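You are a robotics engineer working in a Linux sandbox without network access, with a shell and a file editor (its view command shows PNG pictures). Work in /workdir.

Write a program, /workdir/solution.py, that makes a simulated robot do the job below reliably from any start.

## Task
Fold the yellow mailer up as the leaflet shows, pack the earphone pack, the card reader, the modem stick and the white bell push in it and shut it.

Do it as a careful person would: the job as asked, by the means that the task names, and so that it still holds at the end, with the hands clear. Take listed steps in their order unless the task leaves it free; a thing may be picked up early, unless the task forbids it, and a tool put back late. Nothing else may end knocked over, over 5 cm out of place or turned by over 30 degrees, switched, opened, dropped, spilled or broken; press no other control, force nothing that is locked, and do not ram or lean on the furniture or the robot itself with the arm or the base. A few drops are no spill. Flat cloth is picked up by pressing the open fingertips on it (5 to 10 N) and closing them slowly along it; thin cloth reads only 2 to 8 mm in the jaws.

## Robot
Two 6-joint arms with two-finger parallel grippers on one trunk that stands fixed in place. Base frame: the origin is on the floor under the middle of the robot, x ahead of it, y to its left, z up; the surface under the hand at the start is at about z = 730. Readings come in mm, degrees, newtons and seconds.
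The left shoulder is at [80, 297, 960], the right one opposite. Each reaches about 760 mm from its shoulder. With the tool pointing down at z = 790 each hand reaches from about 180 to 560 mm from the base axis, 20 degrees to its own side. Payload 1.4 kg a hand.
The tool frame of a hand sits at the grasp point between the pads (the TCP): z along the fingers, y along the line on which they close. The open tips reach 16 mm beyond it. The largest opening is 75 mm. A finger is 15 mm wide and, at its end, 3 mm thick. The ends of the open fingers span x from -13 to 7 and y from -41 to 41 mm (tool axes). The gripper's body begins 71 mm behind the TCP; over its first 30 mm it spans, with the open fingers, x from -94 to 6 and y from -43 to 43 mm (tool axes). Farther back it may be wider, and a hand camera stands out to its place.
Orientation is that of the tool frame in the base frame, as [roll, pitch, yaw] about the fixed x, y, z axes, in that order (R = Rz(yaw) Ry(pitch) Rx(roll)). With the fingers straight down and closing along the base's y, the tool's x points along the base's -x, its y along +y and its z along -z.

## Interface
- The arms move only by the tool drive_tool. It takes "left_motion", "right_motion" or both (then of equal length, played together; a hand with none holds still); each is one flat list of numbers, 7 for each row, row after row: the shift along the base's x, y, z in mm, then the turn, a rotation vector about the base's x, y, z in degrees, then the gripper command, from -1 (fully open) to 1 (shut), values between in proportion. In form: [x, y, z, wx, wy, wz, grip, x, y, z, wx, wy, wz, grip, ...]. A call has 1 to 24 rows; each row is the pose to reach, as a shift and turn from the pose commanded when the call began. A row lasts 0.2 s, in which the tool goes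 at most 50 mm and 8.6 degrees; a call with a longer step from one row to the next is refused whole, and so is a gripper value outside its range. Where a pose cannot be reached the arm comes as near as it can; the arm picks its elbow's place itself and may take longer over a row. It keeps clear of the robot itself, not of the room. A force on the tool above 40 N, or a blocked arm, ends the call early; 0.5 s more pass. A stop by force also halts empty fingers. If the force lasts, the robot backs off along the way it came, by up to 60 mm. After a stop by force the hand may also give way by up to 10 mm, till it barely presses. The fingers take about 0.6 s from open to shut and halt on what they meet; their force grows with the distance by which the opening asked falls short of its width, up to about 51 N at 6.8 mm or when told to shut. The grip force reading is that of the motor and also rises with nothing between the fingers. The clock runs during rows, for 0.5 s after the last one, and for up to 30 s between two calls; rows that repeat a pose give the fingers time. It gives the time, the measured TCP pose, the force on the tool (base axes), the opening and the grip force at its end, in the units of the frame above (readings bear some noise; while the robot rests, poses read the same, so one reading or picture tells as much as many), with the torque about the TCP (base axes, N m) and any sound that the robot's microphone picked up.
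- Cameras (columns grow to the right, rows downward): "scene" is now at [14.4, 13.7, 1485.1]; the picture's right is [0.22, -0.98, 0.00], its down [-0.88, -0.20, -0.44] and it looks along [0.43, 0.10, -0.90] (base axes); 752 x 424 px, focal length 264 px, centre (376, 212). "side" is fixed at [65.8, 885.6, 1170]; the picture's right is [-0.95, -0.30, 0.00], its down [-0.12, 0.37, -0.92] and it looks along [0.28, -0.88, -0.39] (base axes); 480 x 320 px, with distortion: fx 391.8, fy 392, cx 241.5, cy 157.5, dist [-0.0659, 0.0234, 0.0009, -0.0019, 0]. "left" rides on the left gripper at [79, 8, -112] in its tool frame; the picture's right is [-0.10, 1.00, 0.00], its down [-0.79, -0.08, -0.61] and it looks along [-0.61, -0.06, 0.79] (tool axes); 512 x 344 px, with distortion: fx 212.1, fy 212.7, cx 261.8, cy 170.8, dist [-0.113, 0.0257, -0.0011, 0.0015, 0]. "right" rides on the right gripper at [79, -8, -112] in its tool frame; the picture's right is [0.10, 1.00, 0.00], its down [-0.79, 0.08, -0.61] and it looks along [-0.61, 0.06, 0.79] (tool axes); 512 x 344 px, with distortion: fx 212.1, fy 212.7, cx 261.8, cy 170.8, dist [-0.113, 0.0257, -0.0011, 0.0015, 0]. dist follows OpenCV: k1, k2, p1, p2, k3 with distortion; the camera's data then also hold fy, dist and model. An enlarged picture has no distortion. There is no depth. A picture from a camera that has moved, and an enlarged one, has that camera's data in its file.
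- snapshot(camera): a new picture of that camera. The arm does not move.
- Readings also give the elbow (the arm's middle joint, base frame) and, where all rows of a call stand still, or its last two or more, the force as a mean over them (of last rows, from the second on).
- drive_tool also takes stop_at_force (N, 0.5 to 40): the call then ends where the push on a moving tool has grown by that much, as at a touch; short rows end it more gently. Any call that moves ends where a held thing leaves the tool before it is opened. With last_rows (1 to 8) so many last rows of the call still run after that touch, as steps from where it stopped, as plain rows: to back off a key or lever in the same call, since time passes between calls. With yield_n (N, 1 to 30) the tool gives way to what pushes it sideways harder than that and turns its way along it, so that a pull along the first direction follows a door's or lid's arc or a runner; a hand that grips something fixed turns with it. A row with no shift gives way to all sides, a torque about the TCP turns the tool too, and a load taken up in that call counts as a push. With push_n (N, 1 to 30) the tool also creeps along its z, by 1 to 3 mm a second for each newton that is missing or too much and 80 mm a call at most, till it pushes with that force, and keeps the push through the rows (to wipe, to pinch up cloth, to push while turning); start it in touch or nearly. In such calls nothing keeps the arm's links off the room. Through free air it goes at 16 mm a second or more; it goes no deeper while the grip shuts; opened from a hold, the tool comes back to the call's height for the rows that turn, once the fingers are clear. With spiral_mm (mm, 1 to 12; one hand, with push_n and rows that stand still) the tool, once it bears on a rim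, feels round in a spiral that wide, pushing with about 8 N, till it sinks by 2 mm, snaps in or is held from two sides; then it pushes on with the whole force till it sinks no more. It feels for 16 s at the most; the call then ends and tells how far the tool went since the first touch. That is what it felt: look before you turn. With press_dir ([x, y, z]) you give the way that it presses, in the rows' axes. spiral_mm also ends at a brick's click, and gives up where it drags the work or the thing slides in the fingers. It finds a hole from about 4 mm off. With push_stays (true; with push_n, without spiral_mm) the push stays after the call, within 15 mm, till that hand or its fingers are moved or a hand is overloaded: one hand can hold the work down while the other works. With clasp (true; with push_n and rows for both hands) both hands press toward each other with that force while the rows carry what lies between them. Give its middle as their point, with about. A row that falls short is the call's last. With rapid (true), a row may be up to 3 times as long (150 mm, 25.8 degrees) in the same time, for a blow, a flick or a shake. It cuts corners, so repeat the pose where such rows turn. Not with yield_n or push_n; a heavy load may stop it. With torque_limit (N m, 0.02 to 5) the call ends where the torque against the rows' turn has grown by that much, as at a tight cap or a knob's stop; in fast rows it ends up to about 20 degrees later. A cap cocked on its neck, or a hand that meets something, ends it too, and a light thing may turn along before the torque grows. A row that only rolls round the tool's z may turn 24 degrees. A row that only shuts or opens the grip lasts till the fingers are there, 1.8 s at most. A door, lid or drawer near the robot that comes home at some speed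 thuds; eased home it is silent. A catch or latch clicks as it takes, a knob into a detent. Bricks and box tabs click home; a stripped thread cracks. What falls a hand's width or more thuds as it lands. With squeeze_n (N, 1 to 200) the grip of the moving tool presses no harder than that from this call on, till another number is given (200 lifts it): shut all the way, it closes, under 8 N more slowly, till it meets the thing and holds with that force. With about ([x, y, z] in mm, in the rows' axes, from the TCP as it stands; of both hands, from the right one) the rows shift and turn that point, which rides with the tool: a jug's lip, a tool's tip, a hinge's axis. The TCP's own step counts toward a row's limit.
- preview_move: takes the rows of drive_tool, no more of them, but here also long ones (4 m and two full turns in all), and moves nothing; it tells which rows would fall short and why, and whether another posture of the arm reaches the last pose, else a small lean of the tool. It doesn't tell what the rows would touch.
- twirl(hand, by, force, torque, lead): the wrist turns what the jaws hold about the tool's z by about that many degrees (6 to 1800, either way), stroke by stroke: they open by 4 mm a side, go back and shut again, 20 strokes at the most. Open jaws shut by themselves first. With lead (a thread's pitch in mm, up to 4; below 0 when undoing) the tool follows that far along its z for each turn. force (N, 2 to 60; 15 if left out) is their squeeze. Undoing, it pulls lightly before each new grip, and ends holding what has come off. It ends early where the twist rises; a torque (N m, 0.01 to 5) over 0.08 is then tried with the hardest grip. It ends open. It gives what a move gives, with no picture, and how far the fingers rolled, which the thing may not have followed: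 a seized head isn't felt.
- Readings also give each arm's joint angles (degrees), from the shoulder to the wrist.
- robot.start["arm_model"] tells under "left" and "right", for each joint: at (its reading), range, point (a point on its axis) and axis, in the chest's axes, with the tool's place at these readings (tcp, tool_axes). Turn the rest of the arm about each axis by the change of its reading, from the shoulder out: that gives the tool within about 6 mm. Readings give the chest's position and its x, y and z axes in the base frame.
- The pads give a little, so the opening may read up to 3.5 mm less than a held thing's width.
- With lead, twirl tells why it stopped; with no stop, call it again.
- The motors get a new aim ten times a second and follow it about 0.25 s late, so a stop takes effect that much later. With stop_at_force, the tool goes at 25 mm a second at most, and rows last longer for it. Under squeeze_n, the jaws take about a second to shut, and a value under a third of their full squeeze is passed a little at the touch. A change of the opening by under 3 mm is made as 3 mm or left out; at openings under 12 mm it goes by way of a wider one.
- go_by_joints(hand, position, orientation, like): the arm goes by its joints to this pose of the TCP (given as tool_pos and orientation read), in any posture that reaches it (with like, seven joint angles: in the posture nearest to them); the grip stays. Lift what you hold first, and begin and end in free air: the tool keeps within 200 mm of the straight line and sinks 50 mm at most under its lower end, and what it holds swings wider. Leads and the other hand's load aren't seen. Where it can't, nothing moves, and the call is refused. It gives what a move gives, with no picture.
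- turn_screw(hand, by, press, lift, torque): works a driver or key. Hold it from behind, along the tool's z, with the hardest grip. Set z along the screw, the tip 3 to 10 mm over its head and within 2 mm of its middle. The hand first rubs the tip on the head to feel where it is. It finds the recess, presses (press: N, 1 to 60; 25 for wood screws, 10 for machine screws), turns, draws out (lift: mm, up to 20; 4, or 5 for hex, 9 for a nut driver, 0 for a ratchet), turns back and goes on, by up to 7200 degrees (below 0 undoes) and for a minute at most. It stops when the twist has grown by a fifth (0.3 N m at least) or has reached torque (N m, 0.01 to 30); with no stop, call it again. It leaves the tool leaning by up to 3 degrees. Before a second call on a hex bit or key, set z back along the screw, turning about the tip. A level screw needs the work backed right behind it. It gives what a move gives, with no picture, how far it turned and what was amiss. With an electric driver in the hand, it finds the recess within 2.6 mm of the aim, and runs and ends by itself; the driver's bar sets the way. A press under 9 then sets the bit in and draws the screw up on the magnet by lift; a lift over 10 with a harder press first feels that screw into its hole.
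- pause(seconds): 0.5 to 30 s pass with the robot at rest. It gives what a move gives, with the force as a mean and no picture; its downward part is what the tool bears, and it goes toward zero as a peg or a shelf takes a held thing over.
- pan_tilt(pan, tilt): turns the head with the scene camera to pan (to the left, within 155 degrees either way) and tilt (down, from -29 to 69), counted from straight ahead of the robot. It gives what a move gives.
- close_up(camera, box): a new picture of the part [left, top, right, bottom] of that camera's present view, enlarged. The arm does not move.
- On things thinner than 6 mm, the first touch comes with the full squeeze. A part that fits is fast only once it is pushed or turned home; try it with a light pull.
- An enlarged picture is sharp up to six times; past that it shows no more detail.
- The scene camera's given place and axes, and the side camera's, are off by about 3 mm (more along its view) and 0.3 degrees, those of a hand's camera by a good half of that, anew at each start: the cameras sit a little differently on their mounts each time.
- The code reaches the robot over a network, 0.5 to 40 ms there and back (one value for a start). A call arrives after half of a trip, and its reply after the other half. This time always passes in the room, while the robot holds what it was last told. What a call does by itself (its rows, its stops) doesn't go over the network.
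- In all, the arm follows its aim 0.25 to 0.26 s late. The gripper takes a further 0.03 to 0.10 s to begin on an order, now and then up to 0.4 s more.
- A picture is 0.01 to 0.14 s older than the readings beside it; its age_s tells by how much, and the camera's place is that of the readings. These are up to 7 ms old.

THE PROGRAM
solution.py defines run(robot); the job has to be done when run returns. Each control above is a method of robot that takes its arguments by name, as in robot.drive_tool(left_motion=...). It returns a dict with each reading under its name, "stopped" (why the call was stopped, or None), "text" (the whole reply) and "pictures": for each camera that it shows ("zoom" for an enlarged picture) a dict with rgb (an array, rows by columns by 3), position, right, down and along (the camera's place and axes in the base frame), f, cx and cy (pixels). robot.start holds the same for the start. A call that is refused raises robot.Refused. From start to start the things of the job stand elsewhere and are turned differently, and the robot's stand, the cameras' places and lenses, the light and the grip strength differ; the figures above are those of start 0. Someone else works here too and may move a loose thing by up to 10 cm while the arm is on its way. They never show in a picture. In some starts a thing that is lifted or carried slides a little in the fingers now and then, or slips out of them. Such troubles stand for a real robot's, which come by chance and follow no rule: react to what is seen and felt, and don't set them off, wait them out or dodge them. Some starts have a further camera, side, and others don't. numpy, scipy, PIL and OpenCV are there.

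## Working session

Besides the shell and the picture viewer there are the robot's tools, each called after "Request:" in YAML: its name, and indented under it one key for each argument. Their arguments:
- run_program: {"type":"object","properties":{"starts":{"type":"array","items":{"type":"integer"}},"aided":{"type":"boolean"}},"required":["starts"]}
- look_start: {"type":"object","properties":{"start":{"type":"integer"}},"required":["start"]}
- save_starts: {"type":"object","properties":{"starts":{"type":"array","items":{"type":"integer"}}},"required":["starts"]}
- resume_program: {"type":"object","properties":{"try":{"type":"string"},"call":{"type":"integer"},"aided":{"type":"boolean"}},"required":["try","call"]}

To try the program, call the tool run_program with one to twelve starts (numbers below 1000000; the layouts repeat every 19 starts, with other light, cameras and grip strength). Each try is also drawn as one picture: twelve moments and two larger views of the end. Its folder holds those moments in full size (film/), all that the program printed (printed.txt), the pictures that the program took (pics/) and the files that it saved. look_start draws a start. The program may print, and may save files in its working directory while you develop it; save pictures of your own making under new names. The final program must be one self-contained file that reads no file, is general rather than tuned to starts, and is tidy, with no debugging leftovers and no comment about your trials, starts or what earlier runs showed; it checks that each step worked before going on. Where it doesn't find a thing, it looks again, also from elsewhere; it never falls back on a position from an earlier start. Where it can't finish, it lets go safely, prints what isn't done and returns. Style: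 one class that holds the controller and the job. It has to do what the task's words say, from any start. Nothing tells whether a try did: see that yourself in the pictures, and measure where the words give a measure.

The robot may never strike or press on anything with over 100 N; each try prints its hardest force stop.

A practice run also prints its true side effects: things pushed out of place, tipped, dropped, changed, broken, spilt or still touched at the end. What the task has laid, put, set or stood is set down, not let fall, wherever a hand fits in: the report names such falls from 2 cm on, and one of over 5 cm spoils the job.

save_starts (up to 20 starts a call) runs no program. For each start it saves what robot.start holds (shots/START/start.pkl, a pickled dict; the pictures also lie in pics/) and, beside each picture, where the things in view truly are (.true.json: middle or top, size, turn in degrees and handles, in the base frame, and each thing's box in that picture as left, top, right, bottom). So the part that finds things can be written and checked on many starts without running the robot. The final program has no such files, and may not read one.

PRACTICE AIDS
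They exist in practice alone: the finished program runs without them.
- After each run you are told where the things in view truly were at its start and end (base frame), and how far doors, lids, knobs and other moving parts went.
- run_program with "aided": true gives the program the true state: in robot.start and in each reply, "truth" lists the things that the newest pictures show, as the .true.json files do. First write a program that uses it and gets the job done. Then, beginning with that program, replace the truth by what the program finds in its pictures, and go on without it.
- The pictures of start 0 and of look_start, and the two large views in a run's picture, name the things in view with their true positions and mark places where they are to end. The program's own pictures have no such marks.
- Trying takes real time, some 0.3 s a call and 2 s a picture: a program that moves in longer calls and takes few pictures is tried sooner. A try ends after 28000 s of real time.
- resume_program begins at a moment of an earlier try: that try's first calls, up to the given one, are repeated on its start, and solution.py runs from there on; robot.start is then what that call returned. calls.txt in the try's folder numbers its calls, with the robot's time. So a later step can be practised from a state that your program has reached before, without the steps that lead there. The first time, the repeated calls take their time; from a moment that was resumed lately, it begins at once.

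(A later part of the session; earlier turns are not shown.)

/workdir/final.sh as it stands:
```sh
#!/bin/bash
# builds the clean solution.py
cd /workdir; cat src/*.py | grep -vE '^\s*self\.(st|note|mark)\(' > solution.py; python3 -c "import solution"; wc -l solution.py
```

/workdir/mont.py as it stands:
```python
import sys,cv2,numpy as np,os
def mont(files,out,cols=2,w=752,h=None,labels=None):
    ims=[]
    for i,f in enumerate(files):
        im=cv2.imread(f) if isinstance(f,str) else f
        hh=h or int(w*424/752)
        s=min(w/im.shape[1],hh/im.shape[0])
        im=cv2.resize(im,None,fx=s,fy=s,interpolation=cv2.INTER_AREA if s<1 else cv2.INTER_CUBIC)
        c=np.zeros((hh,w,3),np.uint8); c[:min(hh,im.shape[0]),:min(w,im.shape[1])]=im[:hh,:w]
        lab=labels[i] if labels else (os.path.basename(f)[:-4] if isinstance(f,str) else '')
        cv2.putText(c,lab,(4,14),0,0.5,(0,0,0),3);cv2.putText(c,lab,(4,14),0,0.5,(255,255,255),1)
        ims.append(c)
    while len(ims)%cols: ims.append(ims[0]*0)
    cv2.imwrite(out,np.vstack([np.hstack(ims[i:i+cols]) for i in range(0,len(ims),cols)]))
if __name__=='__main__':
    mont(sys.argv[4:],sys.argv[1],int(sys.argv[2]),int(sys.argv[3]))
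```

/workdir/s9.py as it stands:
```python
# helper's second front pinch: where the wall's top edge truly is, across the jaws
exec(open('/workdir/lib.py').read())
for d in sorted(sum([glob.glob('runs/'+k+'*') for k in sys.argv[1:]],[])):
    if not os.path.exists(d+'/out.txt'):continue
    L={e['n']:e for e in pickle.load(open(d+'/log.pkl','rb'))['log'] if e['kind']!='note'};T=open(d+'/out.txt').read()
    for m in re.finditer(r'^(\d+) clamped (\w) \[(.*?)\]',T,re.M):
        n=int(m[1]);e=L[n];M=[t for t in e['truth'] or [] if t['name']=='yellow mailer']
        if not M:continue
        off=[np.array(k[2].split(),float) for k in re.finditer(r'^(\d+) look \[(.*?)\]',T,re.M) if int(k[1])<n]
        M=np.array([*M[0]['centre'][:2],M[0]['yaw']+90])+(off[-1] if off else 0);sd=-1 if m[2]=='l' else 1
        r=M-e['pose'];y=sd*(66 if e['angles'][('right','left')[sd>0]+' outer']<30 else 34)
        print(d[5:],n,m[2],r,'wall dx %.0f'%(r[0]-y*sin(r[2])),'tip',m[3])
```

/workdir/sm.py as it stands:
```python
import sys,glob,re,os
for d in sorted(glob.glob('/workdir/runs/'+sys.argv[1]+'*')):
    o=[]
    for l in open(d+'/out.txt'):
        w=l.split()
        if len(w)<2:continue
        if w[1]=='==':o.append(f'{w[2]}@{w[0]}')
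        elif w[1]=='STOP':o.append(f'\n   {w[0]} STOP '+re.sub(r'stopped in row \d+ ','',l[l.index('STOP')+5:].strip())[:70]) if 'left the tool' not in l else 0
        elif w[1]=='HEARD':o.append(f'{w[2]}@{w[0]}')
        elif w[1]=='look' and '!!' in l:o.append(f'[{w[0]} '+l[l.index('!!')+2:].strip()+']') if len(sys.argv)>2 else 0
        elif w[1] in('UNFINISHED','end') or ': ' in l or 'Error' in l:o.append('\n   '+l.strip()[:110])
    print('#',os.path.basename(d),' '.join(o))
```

Request:
run_program:
  starts: [303,306,310,311,312,313]
  aided: true

```text
start 303: the program ran to its end; ended at 818 s after 582 calls; force stops 0; side effects: none; picture: runs/099_start303/film.png
truly, at the start (base frame, mm): yellow mailer middle [261.0, -26.0, 731.0], turned -103.0 degrees; earphone pack middle [531.0, -455.0, 738.0], turned -124.0 degrees; yellow mailer inside top [265.0, -26.0, 733.0], turned -103.0 degrees; card reader middle [540.0, -300.0, 738.0], turned 71.0 degrees; modem stick middle [444.0, 311.0, 738.0], turned 130.0 degrees; white bell push middle [278.0, 375.0, 739.0], turned -13.0 degrees; yellow mailer right back ear middle [323.0, -165.0, 731.0], turned to 0.0 degrees (shut 90.0, open 0.0); yellow mailer left inner wall middle [305.0, 169.0, 731.0], turned to 0.0 degrees (shut 90.0, open 0.0); yellow mailer left wall top middle [298.0, 135.0, 731.0], turned to 0.0 degrees (shut 90.0, open 0.0); yellow mailer left back ear middle [378.0, 73.0, 731.0], turned to 0.0 degrees (shut 90.0, open 0.0); yellow mailer left outer wall middle [290.0, 101.0, 731.0], turned to 0.0 degrees (shut 90.0, open 0.0); yellow mailer right lid wing middle [417.0, -175.0, 731.0], turned to 0.0 degrees (shut 90.0, open 0.0); yellow mailer right wall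 top middle [224.0, -186.0, 731.0], turned to 0.0 degrees (shut 90.0, open 0.0); yellow mailer right inner wall middle [216.0, -220.0, 731.0], turned to 0.0 degrees (shut 90.0, open 0.0); yellow mailer right outer wall middle [232.0, -152.0, 731.0], turned to 0.0 degrees (shut 90.0, open 0.0); yellow mailer left lid wing middle [466.0, 40.0, 731.0], turned to 0.0 degrees (shut 90.0, open 0.0)
truly, at the end (base frame, mm): yellow mailer middle [414.0, 6.0, 731.0], turned -88.0 degrees; earphone pack middle [407.0, -31.0, 741.0], turned -88.0 degrees; yellow mailer inside top [418.0, 7.0, 733.0], turned -88.0 degrees; card reader middle [406.0, 40.0, 741.0], turned 92.0 degrees; modem stick middle [448.0, 49.0, 741.0], turned -92.0 degrees; white bell push middle [458.0, -43.0, 742.0], turned -89.0 degrees; yellow mailer left wall top middle [411.0, 102.0, 795.0], turned to 88.4 degrees (shut 90.0, open 0.0); yellow mailer right wall top middle [417.0, -89.0, 795.0], turned to 88.8 degrees (shut 90.0, open 0.0); yellow mailer left front ear middle [377.0, 100.0, 762.0], turned to 89.5 degrees (shut 90.0, open 0.0); yellow mailer right front ear middle [383.0, -90.0, 762.0], turned to 89.5 degrees (shut 90.0, open 0.0); yellow mailer left outer wall middle [411.0, 105.0, 763.0], turned to 89.6 degrees (shut 90.0, open 0.0); yellow mailer right outer wall middle [417.0, -92.0, 763.0], turned to 89.6 degrees (shut 90.0, open 0.0); yellow mailer left inner wall middle [411.0, 98.0, 764.0], turned to 90.9 degrees (shut 90.0, open 0.0); yellow mailer right inner wall middle [417.0, -85.0, 764.0], turned to 90.6 degrees (shut 90.0, open 0.0); yellow mailer left lid wing middle [411.0, 91.0, 769.0], turned to 94.6 degrees (shut 90.0, open 0.0); yellow mailer right lid wing middle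 [417.0, -79.0, 769.0], turned to 94.7 degrees (shut 90.0, open 0.0)
truly, parts that move: yellow mailer right back ear turns from 90 (shut) to 0 (open) degrees: 0 at the start, -3.8 to 161.5 on the way, 89.5 at the end; yellow mailer left inner wall turns from 90 (shut) to 0 (open) degrees: 0 at the start, 0 to 111.2 on the way, 90.9 at the end; yellow mailer left wall top turns from 90 (shut) to 0 (open) degrees: 0 at the start, -0.2 to 89.7 on the way, 88.4 at the end; yellow mailer left back ear turns from 90 (shut) to 0 (open) degrees: 0 at the start, -1.1 to 151.2 on the way, 89.6 at the end; yellow mailer left outer wall turns from 90 (shut) to 0 (open) degrees: 0 at the start, -0.1 to 90.6 on the way, 89.6 at the end; yellow mailer right lid wing turns from 90 (shut) to 0 (open) degrees: 0 at the start, 0 to 160.7 on the way, 94.7 at the end; yellow mailer right wall top turns from 90 (shut) to 0 (open) degrees: 0 at the start, -0.2 to 90.3 on the way, 88.8 at the end; yellow mailer right inner wall turns from 90 (shut) to 0 (open) degrees: 0 at the start, 0 to 110.1 on the way, 90.6 at the end

start 306: the program ran to its end; ended at 671 s after 452 calls; force stops 0; side effects: none; picture: runs/099_start306/film.png
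truly, at the start (base frame, mm): yellow mailer middle [393.0, -27.0, 731.0], turned -77.0 degrees; earphone pack middle [358.0, -360.0, 738.0], turned 102.0 degrees; yellow mailer inside top [397.0, -26.0, 733.0], turned -77.0 degrees; card reader middle [565.0, -293.0, 738.0], turned -111.0 degrees; modem stick middle [506.0, 327.0, 738.0], turned 56.0 degrees; white bell push middle [399.0, 404.0, 739.0], turned 138.0 degrees; yellow mailer left outer wall middle [364.0, 100.0, 731.0], turned to 0.0 degrees (shut 90.0, open 0.0); yellow mailer left wall top middle [356.0, 134.0, 731.0], turned to 0.0 degrees (shut 90.0, open 0.0); yellow mailer left front ear middle [276.0, 72.0, 731.0], turned to -0.0 degrees (shut 90.0, open 0.0); yellow mailer left inner wall middle [348.0, 167.0, 731.0], turned to 0.0 degrees (shut 90.0, open 0.0); yellow mailer left back ear middle [455.0, 113.0, 731.0], turned to 0.0 degrees (shut 90.0, open 0.0); yellow mailer right front ear middle [331.0, -167.0, 731.0], turned to -0.0 degrees (shut 90.0, open 0.0); yellow mailer front wall middle [302.0, -48.0, 731.0], turned to 0.0 degrees (shut 90.0, open 0.0); yellow mailer right outer wall middle [422.0, -154.0, 731.0], turned to 0.0 degrees (shut 90.0, open 0.0); yellow mailer back wall middle [483.0, -6.0, 731.0], turned to -0.0 degrees (shut 90.0, open 0.0); yellow mailer right wall top middle [429.0, -188.0, 731.0], turned to 0.0 degrees (shut 90.0, open 0.0)
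truly, at the end (base frame, mm): yellow mailer middle [412.0, 0.0, 731.0], turned -92.0 degrees; earphone pack middle [404.0, -34.0, 741.0], turned -93.0 degrees; yellow mailer inside top [416.0, 0.0, 733.0], turned -92.0 degrees; card reader middle [407.0, 36.0, 741.0], turned -92.0 degrees; modem stick middle [450.0, 39.0, 741.0], turned -92.0 degrees; white bell push middle [450.0, -48.0, 742.0], turned 88.0 degrees; yellow mailer left wall top middle [415.0, 95.0, 795.0], turned to 88.4 degrees (shut 90.0, open 0.0); yellow mailer left front ear middle [381.0, 96.0, 762.0], turned to 89.5 degrees (shut 90.0, open 0.0); yellow mailer right wall top middle [410.0, -95.0, 795.0], turned to 87.5 degrees (shut 90.0, open 0.0); yellow mailer right front ear middle [375.0, -94.0, 762.0], turned to 89.5 degrees (shut 90.0, open 0.0); yellow mailer left outer wall middle [415.0, 98.0, 763.0], turned to 89.6 degrees (shut 90.0, open 0.0); yellow mailer right outer wall middle [410.0, -99.0, 763.0], turned to 89.6 degrees (shut 90.0, open 0.0); yellow mailer left inner wall middle [415.0, 91.0, 764.0], turned to 90.9 degrees (shut 90.0, open 0.0); yellow mailer left lid wing middle [415.0, 84.0, 769.0], turned to 95.8 degrees (shut 90.0, open 0.0); yellow mailer right inner wall middle [410.0, -91.0, 764.0], turned to 91.8 degrees (shut 90.0, open 0.0); yellow mailer right lid wing middle [410.0, -86.0, 769.0], turned to 93.8 degrees (shut 90.0, open 0.0)
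truly, parts that move: yellow mailer left outer wall turns from 90 (shut) to 0 (open) degrees: 0 at the start, -0.1 to 90.5 on the way, 89.6 at the end; yellow mailer left wall top turns from 90 (shut) to 0 (open) degrees: 0 at the start, -0.2 to 89.5 on the way, 88.4 at the end; yellow mailer left front ear turns from 90 (shut) to 0 (open) degrees: -0 at the start, -7 to 157.7 on the way, 89.5 at the end; yellow mailer left inner wall turns from 90 (shut) to 0 (open) degrees: 0 at the start, 0 to 109.7 on the way, 90.9 at the end; yellow mailer left back ear turns from 90 (shut) to 0 (open) degrees: 0 at the start, -0.3 to 150 on the way, 89.6 at the end; yellow mailer right front ear turns from 90 (shut) to 0 (open) degrees: -0 at the start, -7 to 159 on the way, 89.5 at the end; yellow mailer front wall turns from 90 (shut) to 0 (open) degrees: 0 at the start, 0 to 138.2 on the way, 89.2 at the end; yellow mailer right outer wall turns from 90 (shut) to 0 (open) degrees: 0 at the start, -0.1 to 90.5 on the way, 89.6 at the end

start 310: the program ran to its end; ended at 729 s after 509 calls; force stops 0; side effects: none; picture: runs/099_start310/film.png
truly, at the start (base frame, mm): yellow mailer middle [389.0, -10.0, 731.0], turned -91.0 degrees; earphone pack middle [549.0, -370.0, 738.0], turned 3.0 degrees; yellow mailer inside top [393.0, -11.0, 733.0], turned -91.0 degrees; card reader middle [543.0, -234.0, 738.0], turned -74.0 degrees; modem stick middle [475.0, 277.0, 738.0], turned 90.0 degrees; white bell push middle [624.0, 239.0, 739.0], turned 139.0 degrees; yellow mailer right wall top middle [384.0, -175.0, 731.0], turned to 0.0 degrees (shut 90.0, open 0.0); yellow mailer right outer wall middle [385.0, -140.0, 731.0], turned to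 0.0 degrees (shut 90.0, open 0.0); yellow mailer right inner wall middle [384.0, -210.0, 731.0], turned to 0.0 degrees (shut 90.0, open 0.0); yellow mailer right front ear middle [294.0, -130.0, 731.0], turned to -0.0 degrees (shut 90.0, open 0.0); yellow mailer right back ear middle [477.0, -135.0, 731.0], turned to 0.0 degrees (shut 90.0, open 0.0); yellow mailer front wall middle [296.0, -8.0, 731.0], turned to 0.0 degrees (shut 90.0, open 0.0); yellow mailer back wall middle [482.0, -13.0, 731.0], turned to -0.0 degrees (shut 90.0, open 0.0); yellow mailer left front ear middle [300.0, 114.0, 731.0], turned to -0.0 degrees (shut 90.0, open 0.0); yellow mailer right lid wing middle [571.0, -126.0, 731.0], turned to 0.0 degrees (shut 90.0, open 0.0); yellow mailer left outer wall middle [392.0, 120.0, 731.0], turned to 0.0 degrees (shut 90.0, open 0.0)
truly, at the end (base frame, mm): yellow mailer middle [414.0, 4.0, 731.0], turned -93.0 degrees; earphone pack middle [405.0, -40.0, 741.0], turned 87.0 degrees; yellow mailer inside top [418.0, 4.0, 733.0], turned -93.0 degrees; card reader middle [408.0, 37.0, 741.0], turned -92.0 degrees; modem stick middle [451.0, 51.0, 741.0], turned 89.0 degrees; white bell push middle [450.0, -37.0, 742.0], turned 87.0 degrees; yellow mailer right wall top middle [409.0, -91.0, 795.0], turned to 89.7 degrees (shut 90.0, open 0.0); yellow mailer left wall top middle [418.0, 99.0, 795.0], turned to 87.8 degrees (shut 90.0, open 0.0); yellow mailer left front ear middle [384.0, 100.0, 762.0], turned to 89.5 degrees (shut 90.0, open 0.0); yellow mailer right front ear middle [375.0, -90.0, 762.0], turned to 89.5 degrees (shut 90.0, open 0.0); yellow mailer right outer wall middle [409.0, -95.0, 763.0], turned to 89.6 degrees (shut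 90.0, open 0.0); yellow mailer left outer wall middle [419.0, 102.0, 763.0], turned to 89.6 degrees (shut 90.0, open 0.0); yellow mailer right inner wall middle [409.0, -87.0, 764.0], turned to 89.7 degrees (shut 90.0, open 0.0); yellow mailer left inner wall middle [418.0, 95.0, 764.0], turned to 91.5 degrees (shut 90.0, open 0.0); yellow mailer right lid wing middle [410.0, -81.0, 769.0], turned to 95.9 degrees (shut 90.0, open 0.0); yellow mailer left lid wing middle [418.0, 88.0, 769.0], turned to 96.1 degrees (shut 90.0, open 0.0)
truly, parts that move: yellow mailer right wall top turns from 90 (shut) to 0 (open) degrees: 0 at the start, -0.2 to 89.8 on the way, 89.7 at the end; yellow mailer right outer wall turns from 90 (shut) to 0 (open) degrees: 0 at the start, 0 to 90.6 on the way, 89.6 at the end; yellow mailer right inner wall turns from 90 (shut) to 0 (open) degrees: 0 at the start, 0 to 99.3 on the way, 89.7 at the end; yellow mailer right front ear turns from 90 (shut) to 0 (open) degrees: -0 at the start, -7.9 to 160.8 on the way, 89.5 at the end; yellow mailer right back ear turns from 90 (shut) to 0 (open) degrees: 0 at the start, -1 to 160.1 on the way, 89.5 at the end; yellow mailer front wall turns from 90 (shut) to 0 (open) degrees: 0 at the start, 0 to 138.6 on the way, 89.3 at the end; yellow mailer back wall turns from 90 (shut) to 0 (open) degrees: -0 at the start, -0 to 91.2 on the way, 91.1 at the end; yellow mailer left front ear turns from 90 (shut) to 0 (open) degrees: -0 at the start, -7.9 to 159.4 on the way, 89.5 at the end

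start 311: the program ran to its end; ended at 845 s after 599 calls; force stops 0; side effects: none; picture: runs/099_start311/film.png
truly, at the start (base frame, mm): yellow mailer middle [236.0, -48.0, 731.0], turned -115.0 degrees; earphone pack middle [321.0, -312.0, 738.0], turned -74.0 degrees; yellow mailer inside top [240.0, -50.0, 733.0], turned -115.0 degrees; card reader middle [200.0, -342.0, 738.0], turned -95.0 degrees; modem stick middle [410.0, 236.0, 738.0], turned 118.0 degrees; white bell push middle [465.0, 358.0, 739.0], turned 92.0 degrees; yellow mailer right lid wing middle [359.0, -225.0, 731.0], turned to 0.0 degrees (shut 90.0, open 0.0); yellow mailer right back ear middle [269.0, -197.0, 731.0], turned to 0.0 degrees (shut 90.0, open 0.0); yellow mailer lid middle [404.0, -125.0, 731.0], turned to -0.0 degrees (shut 90.0, open 0.0); yellow mailer back wall middle [321.0, -87.0, 731.0], turned to -0.0 degrees (shut 90.0, open 0.0); yellow mailer tuck flap middle [484.0, -161.0, 731.0], turned to -0.0 degrees (shut 90.0, open 0.0); yellow mailer right outer wall middle [182.0, -166.0, 731.0], turned to 0.0 degrees (shut 90.0, open 0.0); yellow mailer right wall top middle [168.0, -198.0, 731.0], turned to 0.0 degrees (shut 90.0, open 0.0); yellow mailer right inner wall middle [154.0, -229.0, 731.0], turned to 0.0 degrees (shut 90.0, open 0.0); yellow mailer left outer wall middle [290.0, 70.0, 731.0], turned to 0.0 degrees (shut 90.0, open 0.0); yellow mailer left wall top middle [305.0, 102.0, 731.0], turned to 0.0 degrees (shut 90.0, open 0.0)
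truly, at the end (base frame, mm): yellow mailer middle [400.0, -11.0, 731.0], turned -89.0 degrees; earphone pack middle [395.0, -51.0, 741.0], turned 88.0 degrees; yellow mailer inside top [404.0, -11.0, 733.0], turned -89.0 degrees; card reader middle [399.0, 27.0, 741.0], turned -89.0 degrees; modem stick middle [436.0, 39.0, 741.0], turned 93.0 degrees; white bell push middle [443.0, -57.0, 742.0], turned 91.0 degrees; yellow mailer right wall top middle [402.0, -106.0, 795.0], turned to 88.3 degrees (shut 90.0, open 0.0); yellow mailer right front ear middle [368.0, -107.0, 762.0], turned to 89.5 degrees (shut 90.0, open 0.0); yellow mailer right outer wall middle [402.0, -109.0, 763.0], turned to 89.6 degrees (shut 90.0, open 0.0); yellow mailer left wall top middle [398.0, 84.0, 795.0], turned to 88.5 degrees (shut 90.0, open 0.0); yellow mailer right inner wall middle [402.0, -102.0, 764.0], turned to 91.1 degrees (shut 90.0, open 0.0); yellow mailer left front ear middle [363.0, 83.0, 762.0], turned to 89.5 degrees (shut 90.0, open 0.0); yellow mailer right lid wing middle [402.0, -96.0, 769.0], turned to 94.2 degrees (shut 90.0, open 0.0); yellow mailer left outer wall middle [397.0, 88.0, 763.0], turned to 89.6 degrees (shut 90.0, open 0.0); yellow mailer right back ear middle [436.0, -105.0, 761.0], turned to 89.6 degrees (shut 90.0, open 0.0); yellow mailer left inner wall middle [398.0, 81.0, 764.0], turned to 90.9 degrees (shut 90.0, open 0.0)
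truly, parts that move: yellow mailer right lid wing turns from 90 (shut) to 0 (open) degrees: 0 at the start, 0 to 160 on the way, 94.2 at the end; yellow mailer right back ear turns from 90 (shut) to 0 (open) degrees: 0 at the start, -3.3 to 158 on the way, 89.6 at the end; yellow mailer lid turns from 90 (shut) to 0 (open) degrees: -0 at the start, -4.9 to 91 on the way, 91 at the end; yellow mailer back wall turns from 90 (shut) to 0 (open) degrees: -0 at the start, -0 to 91.2 on the way, 91.2 at the end; yellow mailer tuck flap turns from 90 (shut) to 0 (open) degrees: -0 at the start, -1.3 to 145.5 on the way, 88.6 at the end; yellow mailer right outer wall turns from 90 (shut) to 0 (open) degrees: 0 at the start, 0 to 90.5 on the way, 89.6 at the end; yellow mailer right wall top turns from 90 (shut) to 0 (open) degrees: 0 at the start, -0.2 to 89.2 on the way, 88.3 at the end; yellow mailer right inner wall turns from 90 (shut) to 0 (open) degrees: 0 at the start, 0 to 108.1 on the way, 91.1 at the end

start 312: the program ran to its end; ended at 754 s after 521 calls; force stops 0; side effects: none; picture: runs/099_start312/film.png
truly, at the start (base frame, mm): yellow mailer middle [277.0, 9.0, 731.0], turned -113.0 degrees; earphone pack middle [411.0, -306.0, 738.0], turned -142.0 degrees; yellow mailer inside top [280.0, 8.0, 733.0], turned -113.0 degrees; card reader middle [295.0, -327.0, 738.0], turned -126.0 degrees; modem stick middle [587.0, 292.0, 738.0], turned 151.0 degrees; white bell push middle [393.0, 301.0, 739.0], turned 152.0 degrees; yellow mailer right lid wing middle [404.0, -165.0, 731.0], turned to 0.0 degrees (shut 90.0, open 0.0); yellow mailer left inner wall middle [355.0, 192.0, 731.0], turned to 0.0 degrees (shut 90.0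, open 0.0); yellow mailer right back ear middle [313.0, -139.0, 731.0], turned to 0.0 degrees (shut 90.0, open 0.0); yellow mailer left wall top middle [342.0, 161.0, 731.0], turned to 0.0 degrees (shut 90.0, open 0.0); yellow mailer left outer wall middle [328.0, 129.0, 731.0], turned to 0.0 degrees (shut 90.0, open 0.0); yellow mailer left back ear middle [409.0, 86.0, 731.0], turned to 0.0 degrees (shut 90.0, open 0.0); yellow mailer lid middle [446.0, -63.0, 731.0], turned to -0.0 degrees (shut 90.0, open 0.0); yellow mailer back wall middle [362.0, -28.0, 731.0], turned to -0.0 degrees (shut 90.0, open 0.0); yellow mailer right outer wall middle [226.0, -110.0, 731.0], turned to 0.0 degrees (shut 90.0, open 0.0); yellow mailer right wall top middle [212.0, -142.0, 731.0], turned to 0.0 degrees (shut 90.0, open 0.0)
truly, at the end (base frame, mm): yellow mailer middle [402.0, 2.0, 731.0], turned -91.0 degrees; earphone pack middle [395.0, -34.0, 741.0], turned -92.0 degrees; yellow mailer inside top [406.0, 2.0, 733.0], turned -91.0 degrees; card reader middle [398.0, 41.0, 741.0], turned -92.0 degrees; modem stick middle [443.0, 48.0, 741.0], turned 91.0 degrees; white bell push middle [442.0, -45.0, 742.0], turned 86.0 degrees; yellow mailer left wall top middle [403.0, 97.0, 795.0], turned to 89.0 degrees (shut 90.0, open 0.0); yellow mailer left front ear middle [368.0, 97.0, 762.0], turned to 89.5 degrees (shut 90.0, open 0.0); yellow mailer right wall top middle [400.0, -93.0, 795.0], turned to 88.1 degrees (shut 90.0, open 0.0); yellow mailer left outer wall middle [403.0, 100.0, 763.0], turned to 89.6 degrees (shut 90.0, open 0.0); yellow mailer right front ear middle [366.0, -93.0, 762.0], turned to 89.5 degrees (shut 90.0, open 0.0); yellow mailer left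 inner wall middle [403.0, 93.0, 764.0], turned to 90.3 degrees (shut 90.0, open 0.0); yellow mailer right outer wall middle [400.0, -97.0, 763.0], turned to 89.6 degrees (shut 90.0, open 0.0); yellow mailer left lid wing middle [403.0, 86.0, 769.0], turned to 95.7 degrees (shut 90.0, open 0.0); yellow mailer right inner wall middle [400.0, -90.0, 764.0], turned to 91.2 degrees (shut 90.0, open 0.0); yellow mailer left back ear middle [436.0, 96.0, 761.0], turned to 89.6 degrees (shut 90.0, open 0.0)
truly, parts that move: yellow mailer right lid wing turns from 90 (shut) to 0 (open) degrees: 0 at the start, 0 to 160 on the way, 94.3 at the end; yellow mailer left inner wall turns from 90 (shut) to 0 (open) degrees: 0 at the start, 0 to 110.8 on the way, 90.3 at the end; yellow mailer right back ear turns from 90 (shut) to 0 (open) degrees: 0 at the start, -0.6 to 158.9 on the way, 89.5 at the end; yellow mailer left wall top turns from 90 (shut) to 0 (open) degrees: 0 at the start, -0.3 to 90.4 on the way, 89 at the end; yellow mailer left outer wall turns from 90 (shut) to 0 (open) degrees: 0 at the start, -0.2 to 90.6 on the way, 89.6 at the end; yellow mailer left back ear turns from 90 (shut) to 0 (open) degrees: 0 at the start, -0.6 to 150 on the way, 89.6 at the end; yellow mailer lid turns from 90 (shut) to 0 (open) degrees: -0 at the start, -5 to 91 on the way, 91 at the end; yellow mailer back wall turns from 90 (shut) to 0 (open) degrees: -0 at the start, -0 to 91.2 on the way, 91.2 at the end

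start 313: the program ran to its end; ended at 759 s after 524 calls; force stops 0; side effects: none; picture: runs/099_start313/film.png
truly, at the start (base frame, mm): yellow mailer middle [321.0, 44.0, 731.0], turned -105.0 degrees; earphone pack middle [381.0, -281.0, 738.0], turned -31.0 degrees; yellow mailer inside top [325.0, 43.0, 733.0], turned -105.0 degrees; card reader middle [554.0, -251.0, 738.0], turned 88.0 degrees; modem stick middle [501.0, 260.0, 738.0], turned -19.0 degrees; white bell push middle [260.0, 366.0, 739.0], turned 4.0 degrees; yellow mailer left outer wall middle [355.0, 170.0, 731.0], turned to 0.0 degrees (shut 90.0, open 0.0); yellow mailer left wall top middle [364.0, 203.0, 731.0], turned to 0.0 degrees (shut 90.0, open 0.0); yellow mailer right outer wall middle [287.0, -81.0, 731.0], turned to 0.0 degrees (shut 90.0, open 0.0); yellow mailer left inner wall middle [373.0, 236.0, 731.0], turned to 0.0 degrees (shut 90.0, open 0.0); yellow mailer right wall top middle [278.0, -115.0, 731.0], turned to 0.0 degrees (shut 90.0, open 0.0); yellow mailer right back ear middle [377.0, -98.0, 731.0], turned to 0.0 degrees (shut 90.0, open 0.0); yellow mailer left front ear middle [265.0, 186.0, 731.0], turned to -0.0 degrees (shut 90.0, open 0.0); yellow mailer right inner wall middle [269.0, -148.0, 731.0], turned to 0.0 degrees (shut 90.0, open 0.0); yellow mailer left back ear middle [442.0, 138.0, 731.0], turned to 0.0 degrees (shut 90.0, open 0.0); yellow mailer right front ear middle [200.0, -50.0, 731.0], turned to -0.0 degrees (shut 90.0, open 0.0)
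truly, at the end (base frame, mm): yellow mailer middle [402.0, -5.0, 731.0], turned -88.0 degrees; earphone pack middle [397.0, -45.0, 741.0], turned 94.0 degrees; yellow mailer inside top [406.0, -5.0, 733.0], turned -88.0 degrees; card reader middle [391.0, 30.0, 741.0], turned 92.0 degrees; modem stick middle [436.0, 37.0, 741.0], turned -88.0 degrees; white bell push middle [443.0, -51.0, 742.0], turned -94.0 degrees; yellow mailer right wall top middle [405.0, -100.0, 795.0], turned to 88.7 degrees (shut 90.0, open 0.0); yellow mailer right front ear middle [371.0, -101.0, 762.0], turned to 89.5 degrees (shut 90.0, open 0.0); yellow mailer left wall top middle [398.0, 90.0, 795.0], turned to 89.0 degrees (shut 90.0, open 0.0); yellow mailer right outer wall middle [406.0, -104.0, 763.0], turned to 89.6 degrees (shut 90.0, open 0.0); yellow mailer left front ear middle [363.0, 89.0, 762.0], turned to 89.5 degrees (shut 90.0, open 0.0); yellow mailer left outer wall middle [398.0, 93.0, 763.0], turned to 89.6 degrees (shut 90.0, open 0.0); yellow mailer right inner wall middle [405.0, -96.0, 764.0], turned to 90.6 degrees (shut 90.0, open 0.0); yellow mailer right lid wing middle [405.0, -90.0, 769.0], turned to 94.5 degrees (shut 90.0, open 0.0); yellow mailer left inner wall middle [398.0, 86.0, 764.0], turned to 90.4 degrees (shut 90.0, open 0.0); yellow mailer left lid wing middle [399.0, 79.0, 769.0], turned to 97.4 degrees (shut 90.0, open 0.0)
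truly, parts that move: yellow mailer left outer wall turns from 90 (shut) to 0 (open) degrees: 0 at the start, 0 to 90.6 on the way, 89.6 at the end; yellow mailer left wall top turns from 90 (shut) to 0 (open) degrees: 0 at the start, -0.2 to 90.3 on the way, 89 at the end; yellow mailer right outer wall turns from 90 (shut) to 0 (open) degrees: 0 at the start, 0 to 90.5 on the way, 89.6 at the end; yellow mailer left inner wall turns from 90 (shut) to 0 (open) degrees: 0 at the start, 0 to 111 on the way, 90.4 at the end; yellow mailer right wall top turns from 90 (shut) to 0 (open) degrees: 0 at the start, -0.2 to 89.8 on the way, 88.7 at the end; yellow mailer right back ear turns from 90 (shut) to 0 (open) degrees: 0 at the start, -3.5 to 157.7 on the way, 89.5 at the end; yellow mailer left front ear turns from 90 (shut) to 0 (open) degrees: -0 at the start, -7.3 to 158.3 on the way, 89.5 at the end; yellow mailer right inner wall turns from 90 (shut) to 0 (open) degrees: 0 at the start, 0 to 109.4 on the way, 90.6 at the end
```

```bash
cd /workdir && python3 s9.py 099; python3 sm.py 099 | cut -c1-220 | head -60
```

```text
099_start303 297 l [ 0.  -9.9 -4.8] wall dx -5 tip 17.9 83.7 22. 
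099_start306 204 l [-0.5 -2.6 -3.2] wall dx -4 tip 13.7 92.9 10.7
099_start310 249 l [-2.3  5.  -4. ] wall dx -7 tip   9.2 100.   10.4
099_start311 322 l [-5.  -0.7 -3. ] wall dx -8 tip 14.7 94.5 11.8
099_start312 271 l [-3.7 -5.  -3.5] wall dx -8 tip 13.9 91.  14.5
099_start313 282 l [-1.4 -5.3 -3. ] wall dx -5 tip 14.9 90.7 17.5
# 099_start303 s0@32 s1@94 slid@133 started@172 s2@209 s3@278 first@305 second@315 click,@322 click,@325 s4@343 
   367 packing the modem stick: the fingers closed beside the modem stick s5@498 wings@546 flap@566 s6@582 
   582 end t=818 real=1528
# 099_start306 s0@32 s1@43 slid@43 started@80 s2@116 s3@184 first@212 second@222 click,@224 click,@233 s4@250 s5@369 wings@416 flap@436 s6@452 
   452 end t=671 real=1304
# 099_start310 s0@32 s1@87 slid@87 started@124 s2@160 s3@229 first@257 click,@266 second@268 click,@271 s4@290 
   315 packing the modem stick: the fingers closed beside the modem stick s5@421 wings@469 flap@490 s6@509 
   509 end t=729 real=1349
# 099_start311 s0@32 
   75 setting the earphone pack aside: the fingers closed beside the earphone pack s1@106 slid@157 started@197 s2@234 s3@302 first@330 second@340 click,@342 click,@348 s4@368 s5@512 wings@560 flap@583 s6@599 
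   599 end t=845 real=1544
# 099_start312 s0@32 s1@89 slid@109 started@147 s2@184 s3@252 first@279 second@289 click,@296 click,@299 s4@317 s5@433 wings@481 flap@505 s6@521 
   521 end t=754 real=1410
# 099_start313 s0@32 
   54 setting the earphone pack aside: the fingers closed beside the earphone pack s1@106 slid@119 started@158 s2@195 s3@263 first@290 second@301 click,@310 click,@313 s4@333 s5@434 wings@482 flap@508 s6@524 
   524 end t=759 real=1434
```

```bash
cd /workdir; grep -hE ' (clamped|squeezed|first) ' runs/099_start*/out.txt | sed -E 's/ [lr][bf]ea=[0-9]+//g' | cut -c1-140; grep -hE 'look .* d0' runs/099_start*/out.txt | grep -oE ' d0\.[0-9]+' | sort | uniq -c | tr '\n' ' '; echo; rm -rf old/src099; cp -r src old/src099; ./final.sh; awk 'length>130' solution.py; grep -nE 'open\(|pickle|self\.(st|note|mark)\(|print\(' solution.py; python3 -m pyflakes solution.py 2>&1 | head
```

```text
297 clamped l [17.9 83.7 22. ] F [-1  0  6] o16 M[373, -8, 731],-5,t0 ba=83 fr=83 lin=97 lou=89 lto=75 lwi=1 li=1
302 squeezed l [19.3 91.6 22.1] F [-4  3 -1] o9 M[378, -3, 732],-2,t0 ba=83 fr=91 lin=111 lou=90 lto=69
305 == first t=438 M[383, -5, 734],-2,t0 ba=83 fr=91 lin=111 lou=90 lto=69 lwi=1 rwi=1
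315 squeezed r [13.7 92.  14.3] F [-4  0 13] o8 M[385, -1, 732],0,t0 lin=110 lou=90 lto=70 rin=110 rou=90 rto=70
204 clamped l [13.7 92.9 10.7] F [ 1 -2  7] o9 M[375, -4, 733],-3,t1 ba=90 fr=83 lin=109 lou=90 lto=71 lwi=1 li=2
209 squeezed l [14.2 94.7 11.8] F [-2  3 -3] o8 M[377, -2, 732],-2,t0 ba=90 fr=91 lin=108 lou=90 lto=72
212 == first t=326 M[382, -3, 733],-1,t1 ba=90 fr=91 lin=108 lou=90 lto=72 lwi=1 rwi=1
222 squeezed r [14.9 93.8 21.3] F [-6  2 15] o8 M[383, 0, 734],0,t3 lin=108 lou=90 lto=73 rin=110 rou=90 rto=70
249 clamped l [  9.2 100.   10.4] F [ 2 -1  3] o9 M[371, 10, 734],-4,t2 ba=87 fr=84 lin=103 lou=90 lto=77 lwi=1 li=1
254 squeezed l [ 10.7 103.8  10.8] F [-4  3 -3] o9 M[374, 14, 734],-2,t2 ba=86 fr=91 lin=103 lou=90 lto=77
257 == first t=374 M[382, 10, 736],-1,t3 ba=86 fr=91 lin=104 lou=90 lto=77 lwi=1 rwi=1
268 squeezed r [12.3 92.4 11.9] F [-2  0  7] o8 M[385, 19, 737],1,t6 lin=104 lou=90 lto=77 rin=99 rou=90 rto=81
322 clamped l [14.7 94.5 11.8] F [ 0 -1  7] o9 M[378, -8, 732],-2,t0 ba=87 fr=83 lin=110 lou=90 lto=70 lwi=1 li=1
327 squeezed l [15.9 97.1 13.1] F [-2  1 -3] o9 M[382, -5, 731],0,t0 ba=87 fr=91 lin=110 lou=90 lto=70
330 == first t=475 M[384, -4, 732],0,t0 ba=87 fr=91 lin=110 lou=90 lto=70 lwi=1 rwi=2
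340 squeezed r [14.2 93.3 19.9] F [-2  0 13] o8 M[385, 1, 733],2,t1 lin=108 lou=90 lto=73 rin=108 rou=90 rto=72
271 clamped l [13.9 91.  14.5] F [-1  1  6] o9 M[379, -7, 732],-3,t0 ba=87 fr=83 lin=110 lou=90 lto=70 lwi=1 li=1
276 squeezed l [16.  93.6 16.1] F [-2  2 -4] o9 M[382, -4, 732],-2,t0 ba=87 fr=91 lin=110 lou=90 lto=70
279 == first t=405 M[384, -5, 732],-1,t0 ba=87 fr=91 lin=110 lou=90 lto=70 lwi=1 rwi=1
289 squeezed r [16.3 92.7 23.8] F [-5  1 16] o9 M[388, -2, 732],1,t0 lin=110 lou=90 lto=71 rin=107 rou=90 rto=73
282 clamped l [14.9 90.7 17.5] F [-1  0  4] o9 M[380, -6, 731],-2,t0 ba=89 fr=83 lin=110 lou=90 lto=70 lwi=1 li=1
287 squeezed l [16.6 94.1 18.3] F [-4  2 -1] o9 M[383, -3, 731],0,t0 ba=89 fr=91 lin=110 lou=90 lto=70
290 == first t=418 M[385, -4, 732],0,t0 ba=89 fr=91 lin=111 lou=90 lto=69 lwi=1 rwi=2
301 squeezed r [13.2 94.5 13.7] F [-1 -2  9] o9 M[390, -1, 732],2,t0 lin=110 lou=90 lto=70 rin=106 rou=90 rto=74
      2  d0.10       4  d0.11       1  d0.13       5  d0.14       1  d0.18       9  d0.19       6  d0.20       2  d0.21       2  d0.24       4  d0.25 
1730 solution.py
925:                print(f'{what}: {trouble}')
1308:            print('The side walls stand, but not every tab was heard to click.')
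1724:            print(f'Stopped: {trouble}. Not done: {", ".join(name for name, _ in steps)}.')
1726:            print('The mailer is folded, packed and shut.')
python3.13: No module named pyflakes
```

```bash
cd /workdir && cat ends.py lf.py; python3 ends.py 099
```

```text
import glob,os,sys
from mont import mont
D=sorted(glob.glob('runs/'+sys.argv[1]+'*'))
F=[sorted(glob.glob(d+'/pics/*zoom*.png'),key=lambda f:int(os.path.basename(f).split('_')[0]))[-1] for d in D]
mont(F,'v/a.png',4,330,labels=[d[-3:] for d in D])
exec(open('/workdir/lib.py').read())
def ray(p,uv,z=TABLE):
    d=p['along']+p['right']*(uv[0]+.5-p['cx'])/p['f']+p['down']*(uv[1]+.5-p['cy'])/p['f'];return p['position']+d*(z-p['position'][2])/d[2]
ims=[]
for d in sorted([d for k in sys.argv[1:] for d in glob.glob('runs/'+k+'*')],key=lambda d:int(d.split('start')[1])%19):
    fs=sorted(glob.glob(d+'/film/[0-9]*'));a,b=cv2.imread(fs[2]),cv2.imread(fs[11])
    k=a.shape[1]/752
    w=(slice(int(30*k),int(260*k)),slice(int(220*k),int(540*k)))
    g=lambda i:cv2.cvtColor(i,cv2.COLOR_BGR2GRAY)[w]
    ims.append((np.dstack([g(a),g(a),g(b)]),'%s L%d'%(d.split('start')[1],int(d.split('start')[1])%19)))
mont([i for i,_ in ims],'v/a.png',5,384,276,[l for _,l in ims])
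```

View /workdir/v/a.png

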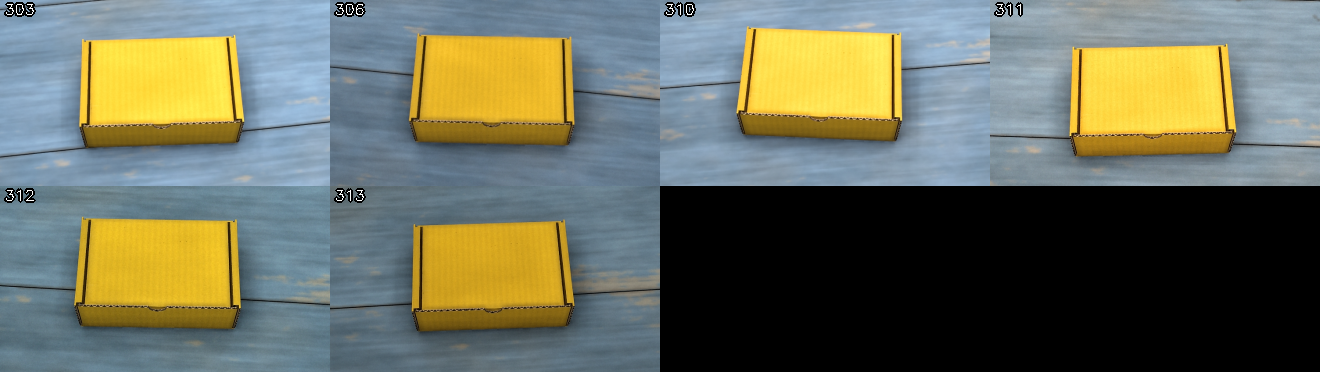

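Request:
run_program:
  starts: [314,315,316,317,318,319,320,321,322,323]

```text
start 314: the program ran to its end; ended at 752 s after 522 calls; force stops 0; side effects: none; picture: runs/100_start314/film.png
truly, at the start (base frame, mm): yellow mailer middle [386.0, -26.0, 731.0], turned -85.0 degrees; earphone pack middle [257.0, -233.0, 738.0], turned 135.0 degrees; yellow mailer inside top [390.0, -26.0, 733.0], turned -85.0 degrees; card reader middle [569.0, -214.0, 738.0], turned -40.0 degrees; modem stick middle [561.0, 332.0, 738.0], turned 136.0 degrees; white bell push middle [293.0, 274.0, 739.0], turned 153.0 degrees; yellow mailer right front ear middle [305.0, -156.0, 731.0], turned to -0.0 degrees (shut 90.0, open 0.0); yellow mailer front wall middle [294.0, -34.0, 731.0], turned to 0.0 degrees (shut 90.0, open 0.0); yellow mailer right outer wall middle [397.0, -156.0, 731.0], turned to 0.0 degrees (shut 90.0, open 0.0); yellow mailer left front ear middle [284.0, 88.0, 731.0], turned to -0.0 degrees (shut 90.0, open 0.0); yellow mailer right wall top middle [401.0, -191.0, 731.0], turned to 0.0 degrees (shut 90.0, open 0.0); yellow mailer left inner wall middle [369.0, 172.0, 731.0], turned to 0.0 degrees (shut 90.0, open 0.0); yellow mailer left wall top middle [372.0, 138.0, 731.0], turned to 0.0 degrees (shut 90.0, open 0.0); yellow mailer left outer wall middle [375.0, 103.0, 731.0], turned to 0.0 degrees (shut 90.0, open 0.0); yellow mailer right inner wall middle [404.0, -225.0, 731.0], turned to 0.0 degrees (shut 90.0, open 0.0); yellow mailer right back ear middle [488.0, -140.0, 731.0], turned to 0.0 degrees (shut 90.0, open 0.0)
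truly, at the end (base frame, mm): yellow mailer middle [424.0, 17.0, 731.0], turned -92.0 degrees; earphone pack middle [416.0, -18.0, 741.0], turned -92.0 degrees; yellow mailer inside top [428.0, 16.0, 733.0], turned -92.0 degrees; card reader middle [418.0, 52.0, 741.0], turned 89.0 degrees; modem stick middle [461.0, 61.0, 741.0], turned 101.0 degrees; white bell push middle [463.0, -29.0, 742.0], turned 84.0 degrees; yellow mailer left wall top middle [427.0, 112.0, 795.0], turned to 88.2 degrees (shut 90.0, open 0.0); yellow mailer left front ear middle [392.0, 113.0, 762.0], turned to 89.5 degrees (shut 90.0, open 0.0); yellow mailer left outer wall middle [427.0, 115.0, 763.0], turned to 89.6 degrees (shut 90.0, open 0.0); yellow mailer left inner wall middle [427.0, 108.0, 764.0], turned to 91.2 degrees (shut 90.0, open 0.0); yellow mailer left lid wing middle [427.0, 101.0, 769.0], turned to 96.0 degrees (shut 90.0, open 0.0); yellow mailer right wall top middle [421.0, -79.0, 795.0], turned to 89.8 degrees (shut 90.0, open 0.0); yellow mailer right front ear middle [386.0, -77.0, 762.0], turned to 89.5 degrees (shut 90.0, open 0.0); yellow mailer left back ear middle [460.0, 111.0, 761.0], turned to 89.6 degrees (shut 90.0, open 0.0); yellow mailer right outer wall middle [420.0, -82.0, 763.0], turned to 89.6 degrees (shut 90.0, open 0.0); yellow mailer right inner wall middle [421.0, -75.0, 764.0], turned to 89.5 degrees (shut 90.0, open 0.0)
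truly, parts that move: yellow mailer right front ear turns from 90 (shut) to 0 (open) degrees: -0 at the start, -7.5 to 160.8 on the way, 89.5 at the end; yellow mailer front wall turns from 90 (shut) to 0 (open) degrees: 0 at the start, 0 to 138.4 on the way, 89.2 at the end; yellow mailer right outer wall turns from 90 (shut) to 0 (open) degrees: 0 at the start, -0.2 to 90.5 on the way, 89.6 at the end; yellow mailer left front ear turns from 90 (shut) to 0 (open) degrees: -0 at the start, -7.5 to 158 on the way, 89.5 at the end; yellow mailer right wall top turns from 90 (shut) to 0 (open) degrees: 0 at the start, -0.2 to 90.3 on the way, 89.8 at the end; yellow mailer left inner wall turns from 90 (shut) to 0 (open) degrees: 0 at the start, 0 to 111.2 on the way, 91.2 at the end; yellow mailer left wall top turns from 90 (shut) to 0 (open) degrees: 0 at the start, -0.2 to 89.7 on the way, 88.2 at the end; yellow mailer left outer wall turns from 90 (shut) to 0 (open) degrees: 0 at the start, -0.6 to 90.5 on the way, 89.6 at the end
The mailer is folded, packed and shut.

start 315: the program ran to its end; ended at 798 s after 552 calls; force stops 1, the hardest at 40 N; side effects: none; picture: runs/100_start315/film.png
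truly, at the start (base frame, mm): yellow mailer middle [320.0, 154.0, 731.0], turned -102.0 degrees; earphone pack middle [459.0, -227.0, 738.0], turned 88.0 degrees; yellow mailer inside top [324.0, 153.0, 733.0], turned -102.0 degrees; card reader middle [497.0, -76.0, 738.0], turned -167.0 degrees; modem stick middle [529.0, 350.0, 738.0], turned 179.0 degrees; white bell push middle [459.0, 457.0, 739.0], turned -100.0 degrees; yellow mailer left front ear middle [256.0, 293.0, 731.0], turned to -0.0 degrees (shut 90.0, open 0.0); yellow mailer left inner wall middle [362.0, 348.0, 731.0], turned to 0.0 degrees (shut 90.0, open 0.0); yellow mailer left wall top middle [355.0, 315.0, 731.0], turned to 0.0 degrees (shut 90.0, open 0.0); yellow mailer left outer wall middle [347.0, 281.0, 731.0], turned to 0.0 degrees (shut 90.0, open 0.0); yellow mailer front wall middle [230.0, 173.0, 731.0], turned to 0.0 degrees (shut 90.0, open 0.0); yellow mailer left back ear middle [435.0, 254.0, 731.0], turned to 0.0 degrees (shut 90.0, open 0.0); yellow mailer right inner wall middle [279.0, -41.0, 731.0], turned to 0.0 degrees (shut 90.0, open 0.0)
truly, at the end (base frame, mm): yellow mailer middle [416.0, 1.0, 731.0], turned -91.0 degrees; earphone pack middle [409.0, -39.0, 741.0], turned 89.0 degrees; yellow mailer inside top [420.0, 1.0, 733.0], turned -91.0 degrees; card reader middle [410.0, 36.0, 741.0], turned -90.0 degrees; modem stick middle [454.0, 48.0, 741.0], turned 95.0 degrees; white bell push middle [457.0, -46.0, 742.0], turned 87.0 degrees; yellow mailer right wall top middle [415.0, -94.0, 795.0], turned to 89.3 degrees (shut 90.0, open 0.0); yellow mailer left wall top middle [417.0, 96.0, 795.0], turned to 89.2 degrees (shut 90.0, open 0.0); yellow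 mailer right front ear middle [380.0, -93.0, 762.0], turned to 89.5 degrees (shut 90.0, open 0.0); yellow mailer left front ear middle [382.0, 97.0, 762.0], turned to 89.5 degrees (shut 90.0, open 0.0); yellow mailer right outer wall middle [415.0, -97.0, 763.0], turned to 89.6 degrees (shut 90.0, open 0.0); yellow mailer left outer wall middle [417.0, 100.0, 763.0], turned to 89.6 degrees (shut 90.0, open 0.0); yellow mailer right inner wall middle [415.0, -90.0, 764.0], turned to 90.1 degrees (shut 90.0, open 0.0); yellow mailer left inner wall middle [417.0, 93.0, 764.0], turned to 90.2 degrees (shut 90.0, open 0.0); yellow mailer right lid wing middle [415.0, -82.0, 769.0], turned to 98.2 degrees (shut 90.0, open 0.0); yellow mailer left lid wing middle [417.0, 86.0, 769.0], turned to 96.4 degrees (shut 90.0, open 0.0)
truly, parts that move: yellow mailer left front ear turns from 90 (shut) to 0 (open) degrees: -0 at the start, -6.3 to 159 on the way, 89.5 at the end; yellow mailer left inner wall turns from 90 (shut) to 0 (open) degrees: 0 at the start, 0 to 110.8 on the way, 90.2 at the end; yellow mailer left wall top turns from 90 (shut) to 0 (open) degrees: 0 at the start, -0.2 to 90.7 on the way, 89.2 at the end; yellow mailer left outer wall turns from 90 (shut) to 0 (open) degrees: 0 at the start, -0.4 to 90.7 on the way, 89.6 at the end; yellow mailer front wall turns from 90 (shut) to 0 (open) degrees: 0 at the start, 0 to 137.8 on the way, 89.2 at the end; yellow mailer left back ear turns from 90 (shut) to 0 (open) degrees: 0 at the start, -0.7 to 151.6 on the way, 89.6 at the end; yellow mailer right inner wall turns from 90 (shut) to 0 (open) degrees: 0 at the start, 0 to 109.7 on the way, 90.1 at the end; yellow mailer back wall turns from 90 (shut)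 to 0 (open) degrees: -0 at the start, -0 to 91.2 on the way, 91.2 at the end
starting the walls: stopped in row 5 (left hand): the force on the tool passed its limit at 40 N (the readings are from after the stop); the commanded pose is now the measured one
packing the modem stick: the fingers closed beside the modem stick
The mailer is folded, packed and shut.

start 316: the program ran to its end; ended at 734 s after 500 calls; force stops 0; side effects: none; picture: runs/100_start316/film.png
truly, at the start (base frame, mm): yellow mailer middle [413.0, 63.0, 731.0], turned -72.0 degrees; earphone pack middle [655.0, -254.0, 738.0], turned -98.0 degrees; yellow mailer inside top [416.0, 64.0, 733.0], turned -72.0 degrees; card reader middle [517.0, -279.0, 738.0], turned -123.0 degrees; modem stick middle [415.0, 426.0, 738.0], turned -120.0 degrees; white bell push middle [542.0, 350.0, 739.0], turned 95.0 degrees; yellow mailer right front ear middle [364.0, -82.0, 731.0], turned to -0.0 degrees (shut 90.0, open 0.0); yellow mailer left inner wall middle [351.0, 252.0, 731.0], turned to 0.0 degrees (shut 90.0, open 0.0); yellow mailer left wall top middle [361.0, 219.0, 731.0], turned to 0.0 degrees (shut 90.0, open 0.0); yellow mailer front wall middle [325.0, 34.0, 731.0], turned to 0.0 degrees (shut 90.0, open 0.0); yellow mailer left outer wall middle [372.0, 186.0, 731.0], turned to 0.0 degrees (shut 90.0, open 0.0); yellow mailer left front ear middle [287.0, 150.0, 731.0], turned to -0.0 degrees (shut 90.0, open 0.0); yellow mailer right outer wall middle [453.0, -61.0, 731.0], turned to 0.0 degrees (shut 90.0, open 0.0); yellow mailer right wall top middle [464.0, -94.0, 731.0], turned to 0.0 degrees (shut 90.0, open 0.0); yellow mailer right inner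 wall middle [475.0, -127.0, 731.0], turned to 0.0 degrees (shut 90.0, open 0.0); yellow mailer left back ear middle [462.0, 207.0, 731.0], turned to 0.0 degrees (shut 90.0, open 0.0)
truly, at the end (base frame, mm): yellow mailer middle [419.0, 9.0, 731.0], turned -91.0 degrees; earphone pack middle [415.0, -28.0, 741.0], turned -90.0 degrees; yellow mailer inside top [423.0, 9.0, 733.0], turned -91.0 degrees; card reader middle [413.0, 42.0, 741.0], turned -91.0 degrees; modem stick middle [456.0, 54.0, 741.0], turned 92.0 degrees; white bell push middle [457.0, -36.0, 742.0], turned 88.0 degrees; yellow mailer left wall top middle [420.0, 104.0, 795.0], turned to 88.6 degrees (shut 90.0, open 0.0); yellow mailer left front ear middle [386.0, 104.0, 762.0], turned to 89.5 degrees (shut 90.0, open 0.0); yellow mailer left outer wall middle [420.0, 107.0, 763.0], turned to 89.6 degrees (shut 90.0, open 0.0); yellow mailer left inner wall middle [420.0, 100.0, 764.0], turned to 90.8 degrees (shut 90.0, open 0.0); yellow mailer right wall top middle [418.0, -87.0, 795.0], turned to 87.9 degrees (shut 90.0, open 0.0); yellow mailer right front ear middle [384.0, -86.0, 762.0], turned to 89.5 degrees (shut 90.0, open 0.0); yellow mailer left lid wing middle [420.0, 93.0, 769.0], turned to 97.5 degrees (shut 90.0, open 0.0); yellow mailer right outer wall middle [418.0, -90.0, 763.0], turned to 89.6 degrees (shut 90.0, open 0.0); yellow mailer left back ear middle [454.0, 103.0, 761.0], turned to 89.6 degrees (shut 90.0, open 0.0); yellow mailer right inner wall middle [419.0, -83.0, 764.0], turned to 91.5 degrees (shut 90.0, open 0.0)
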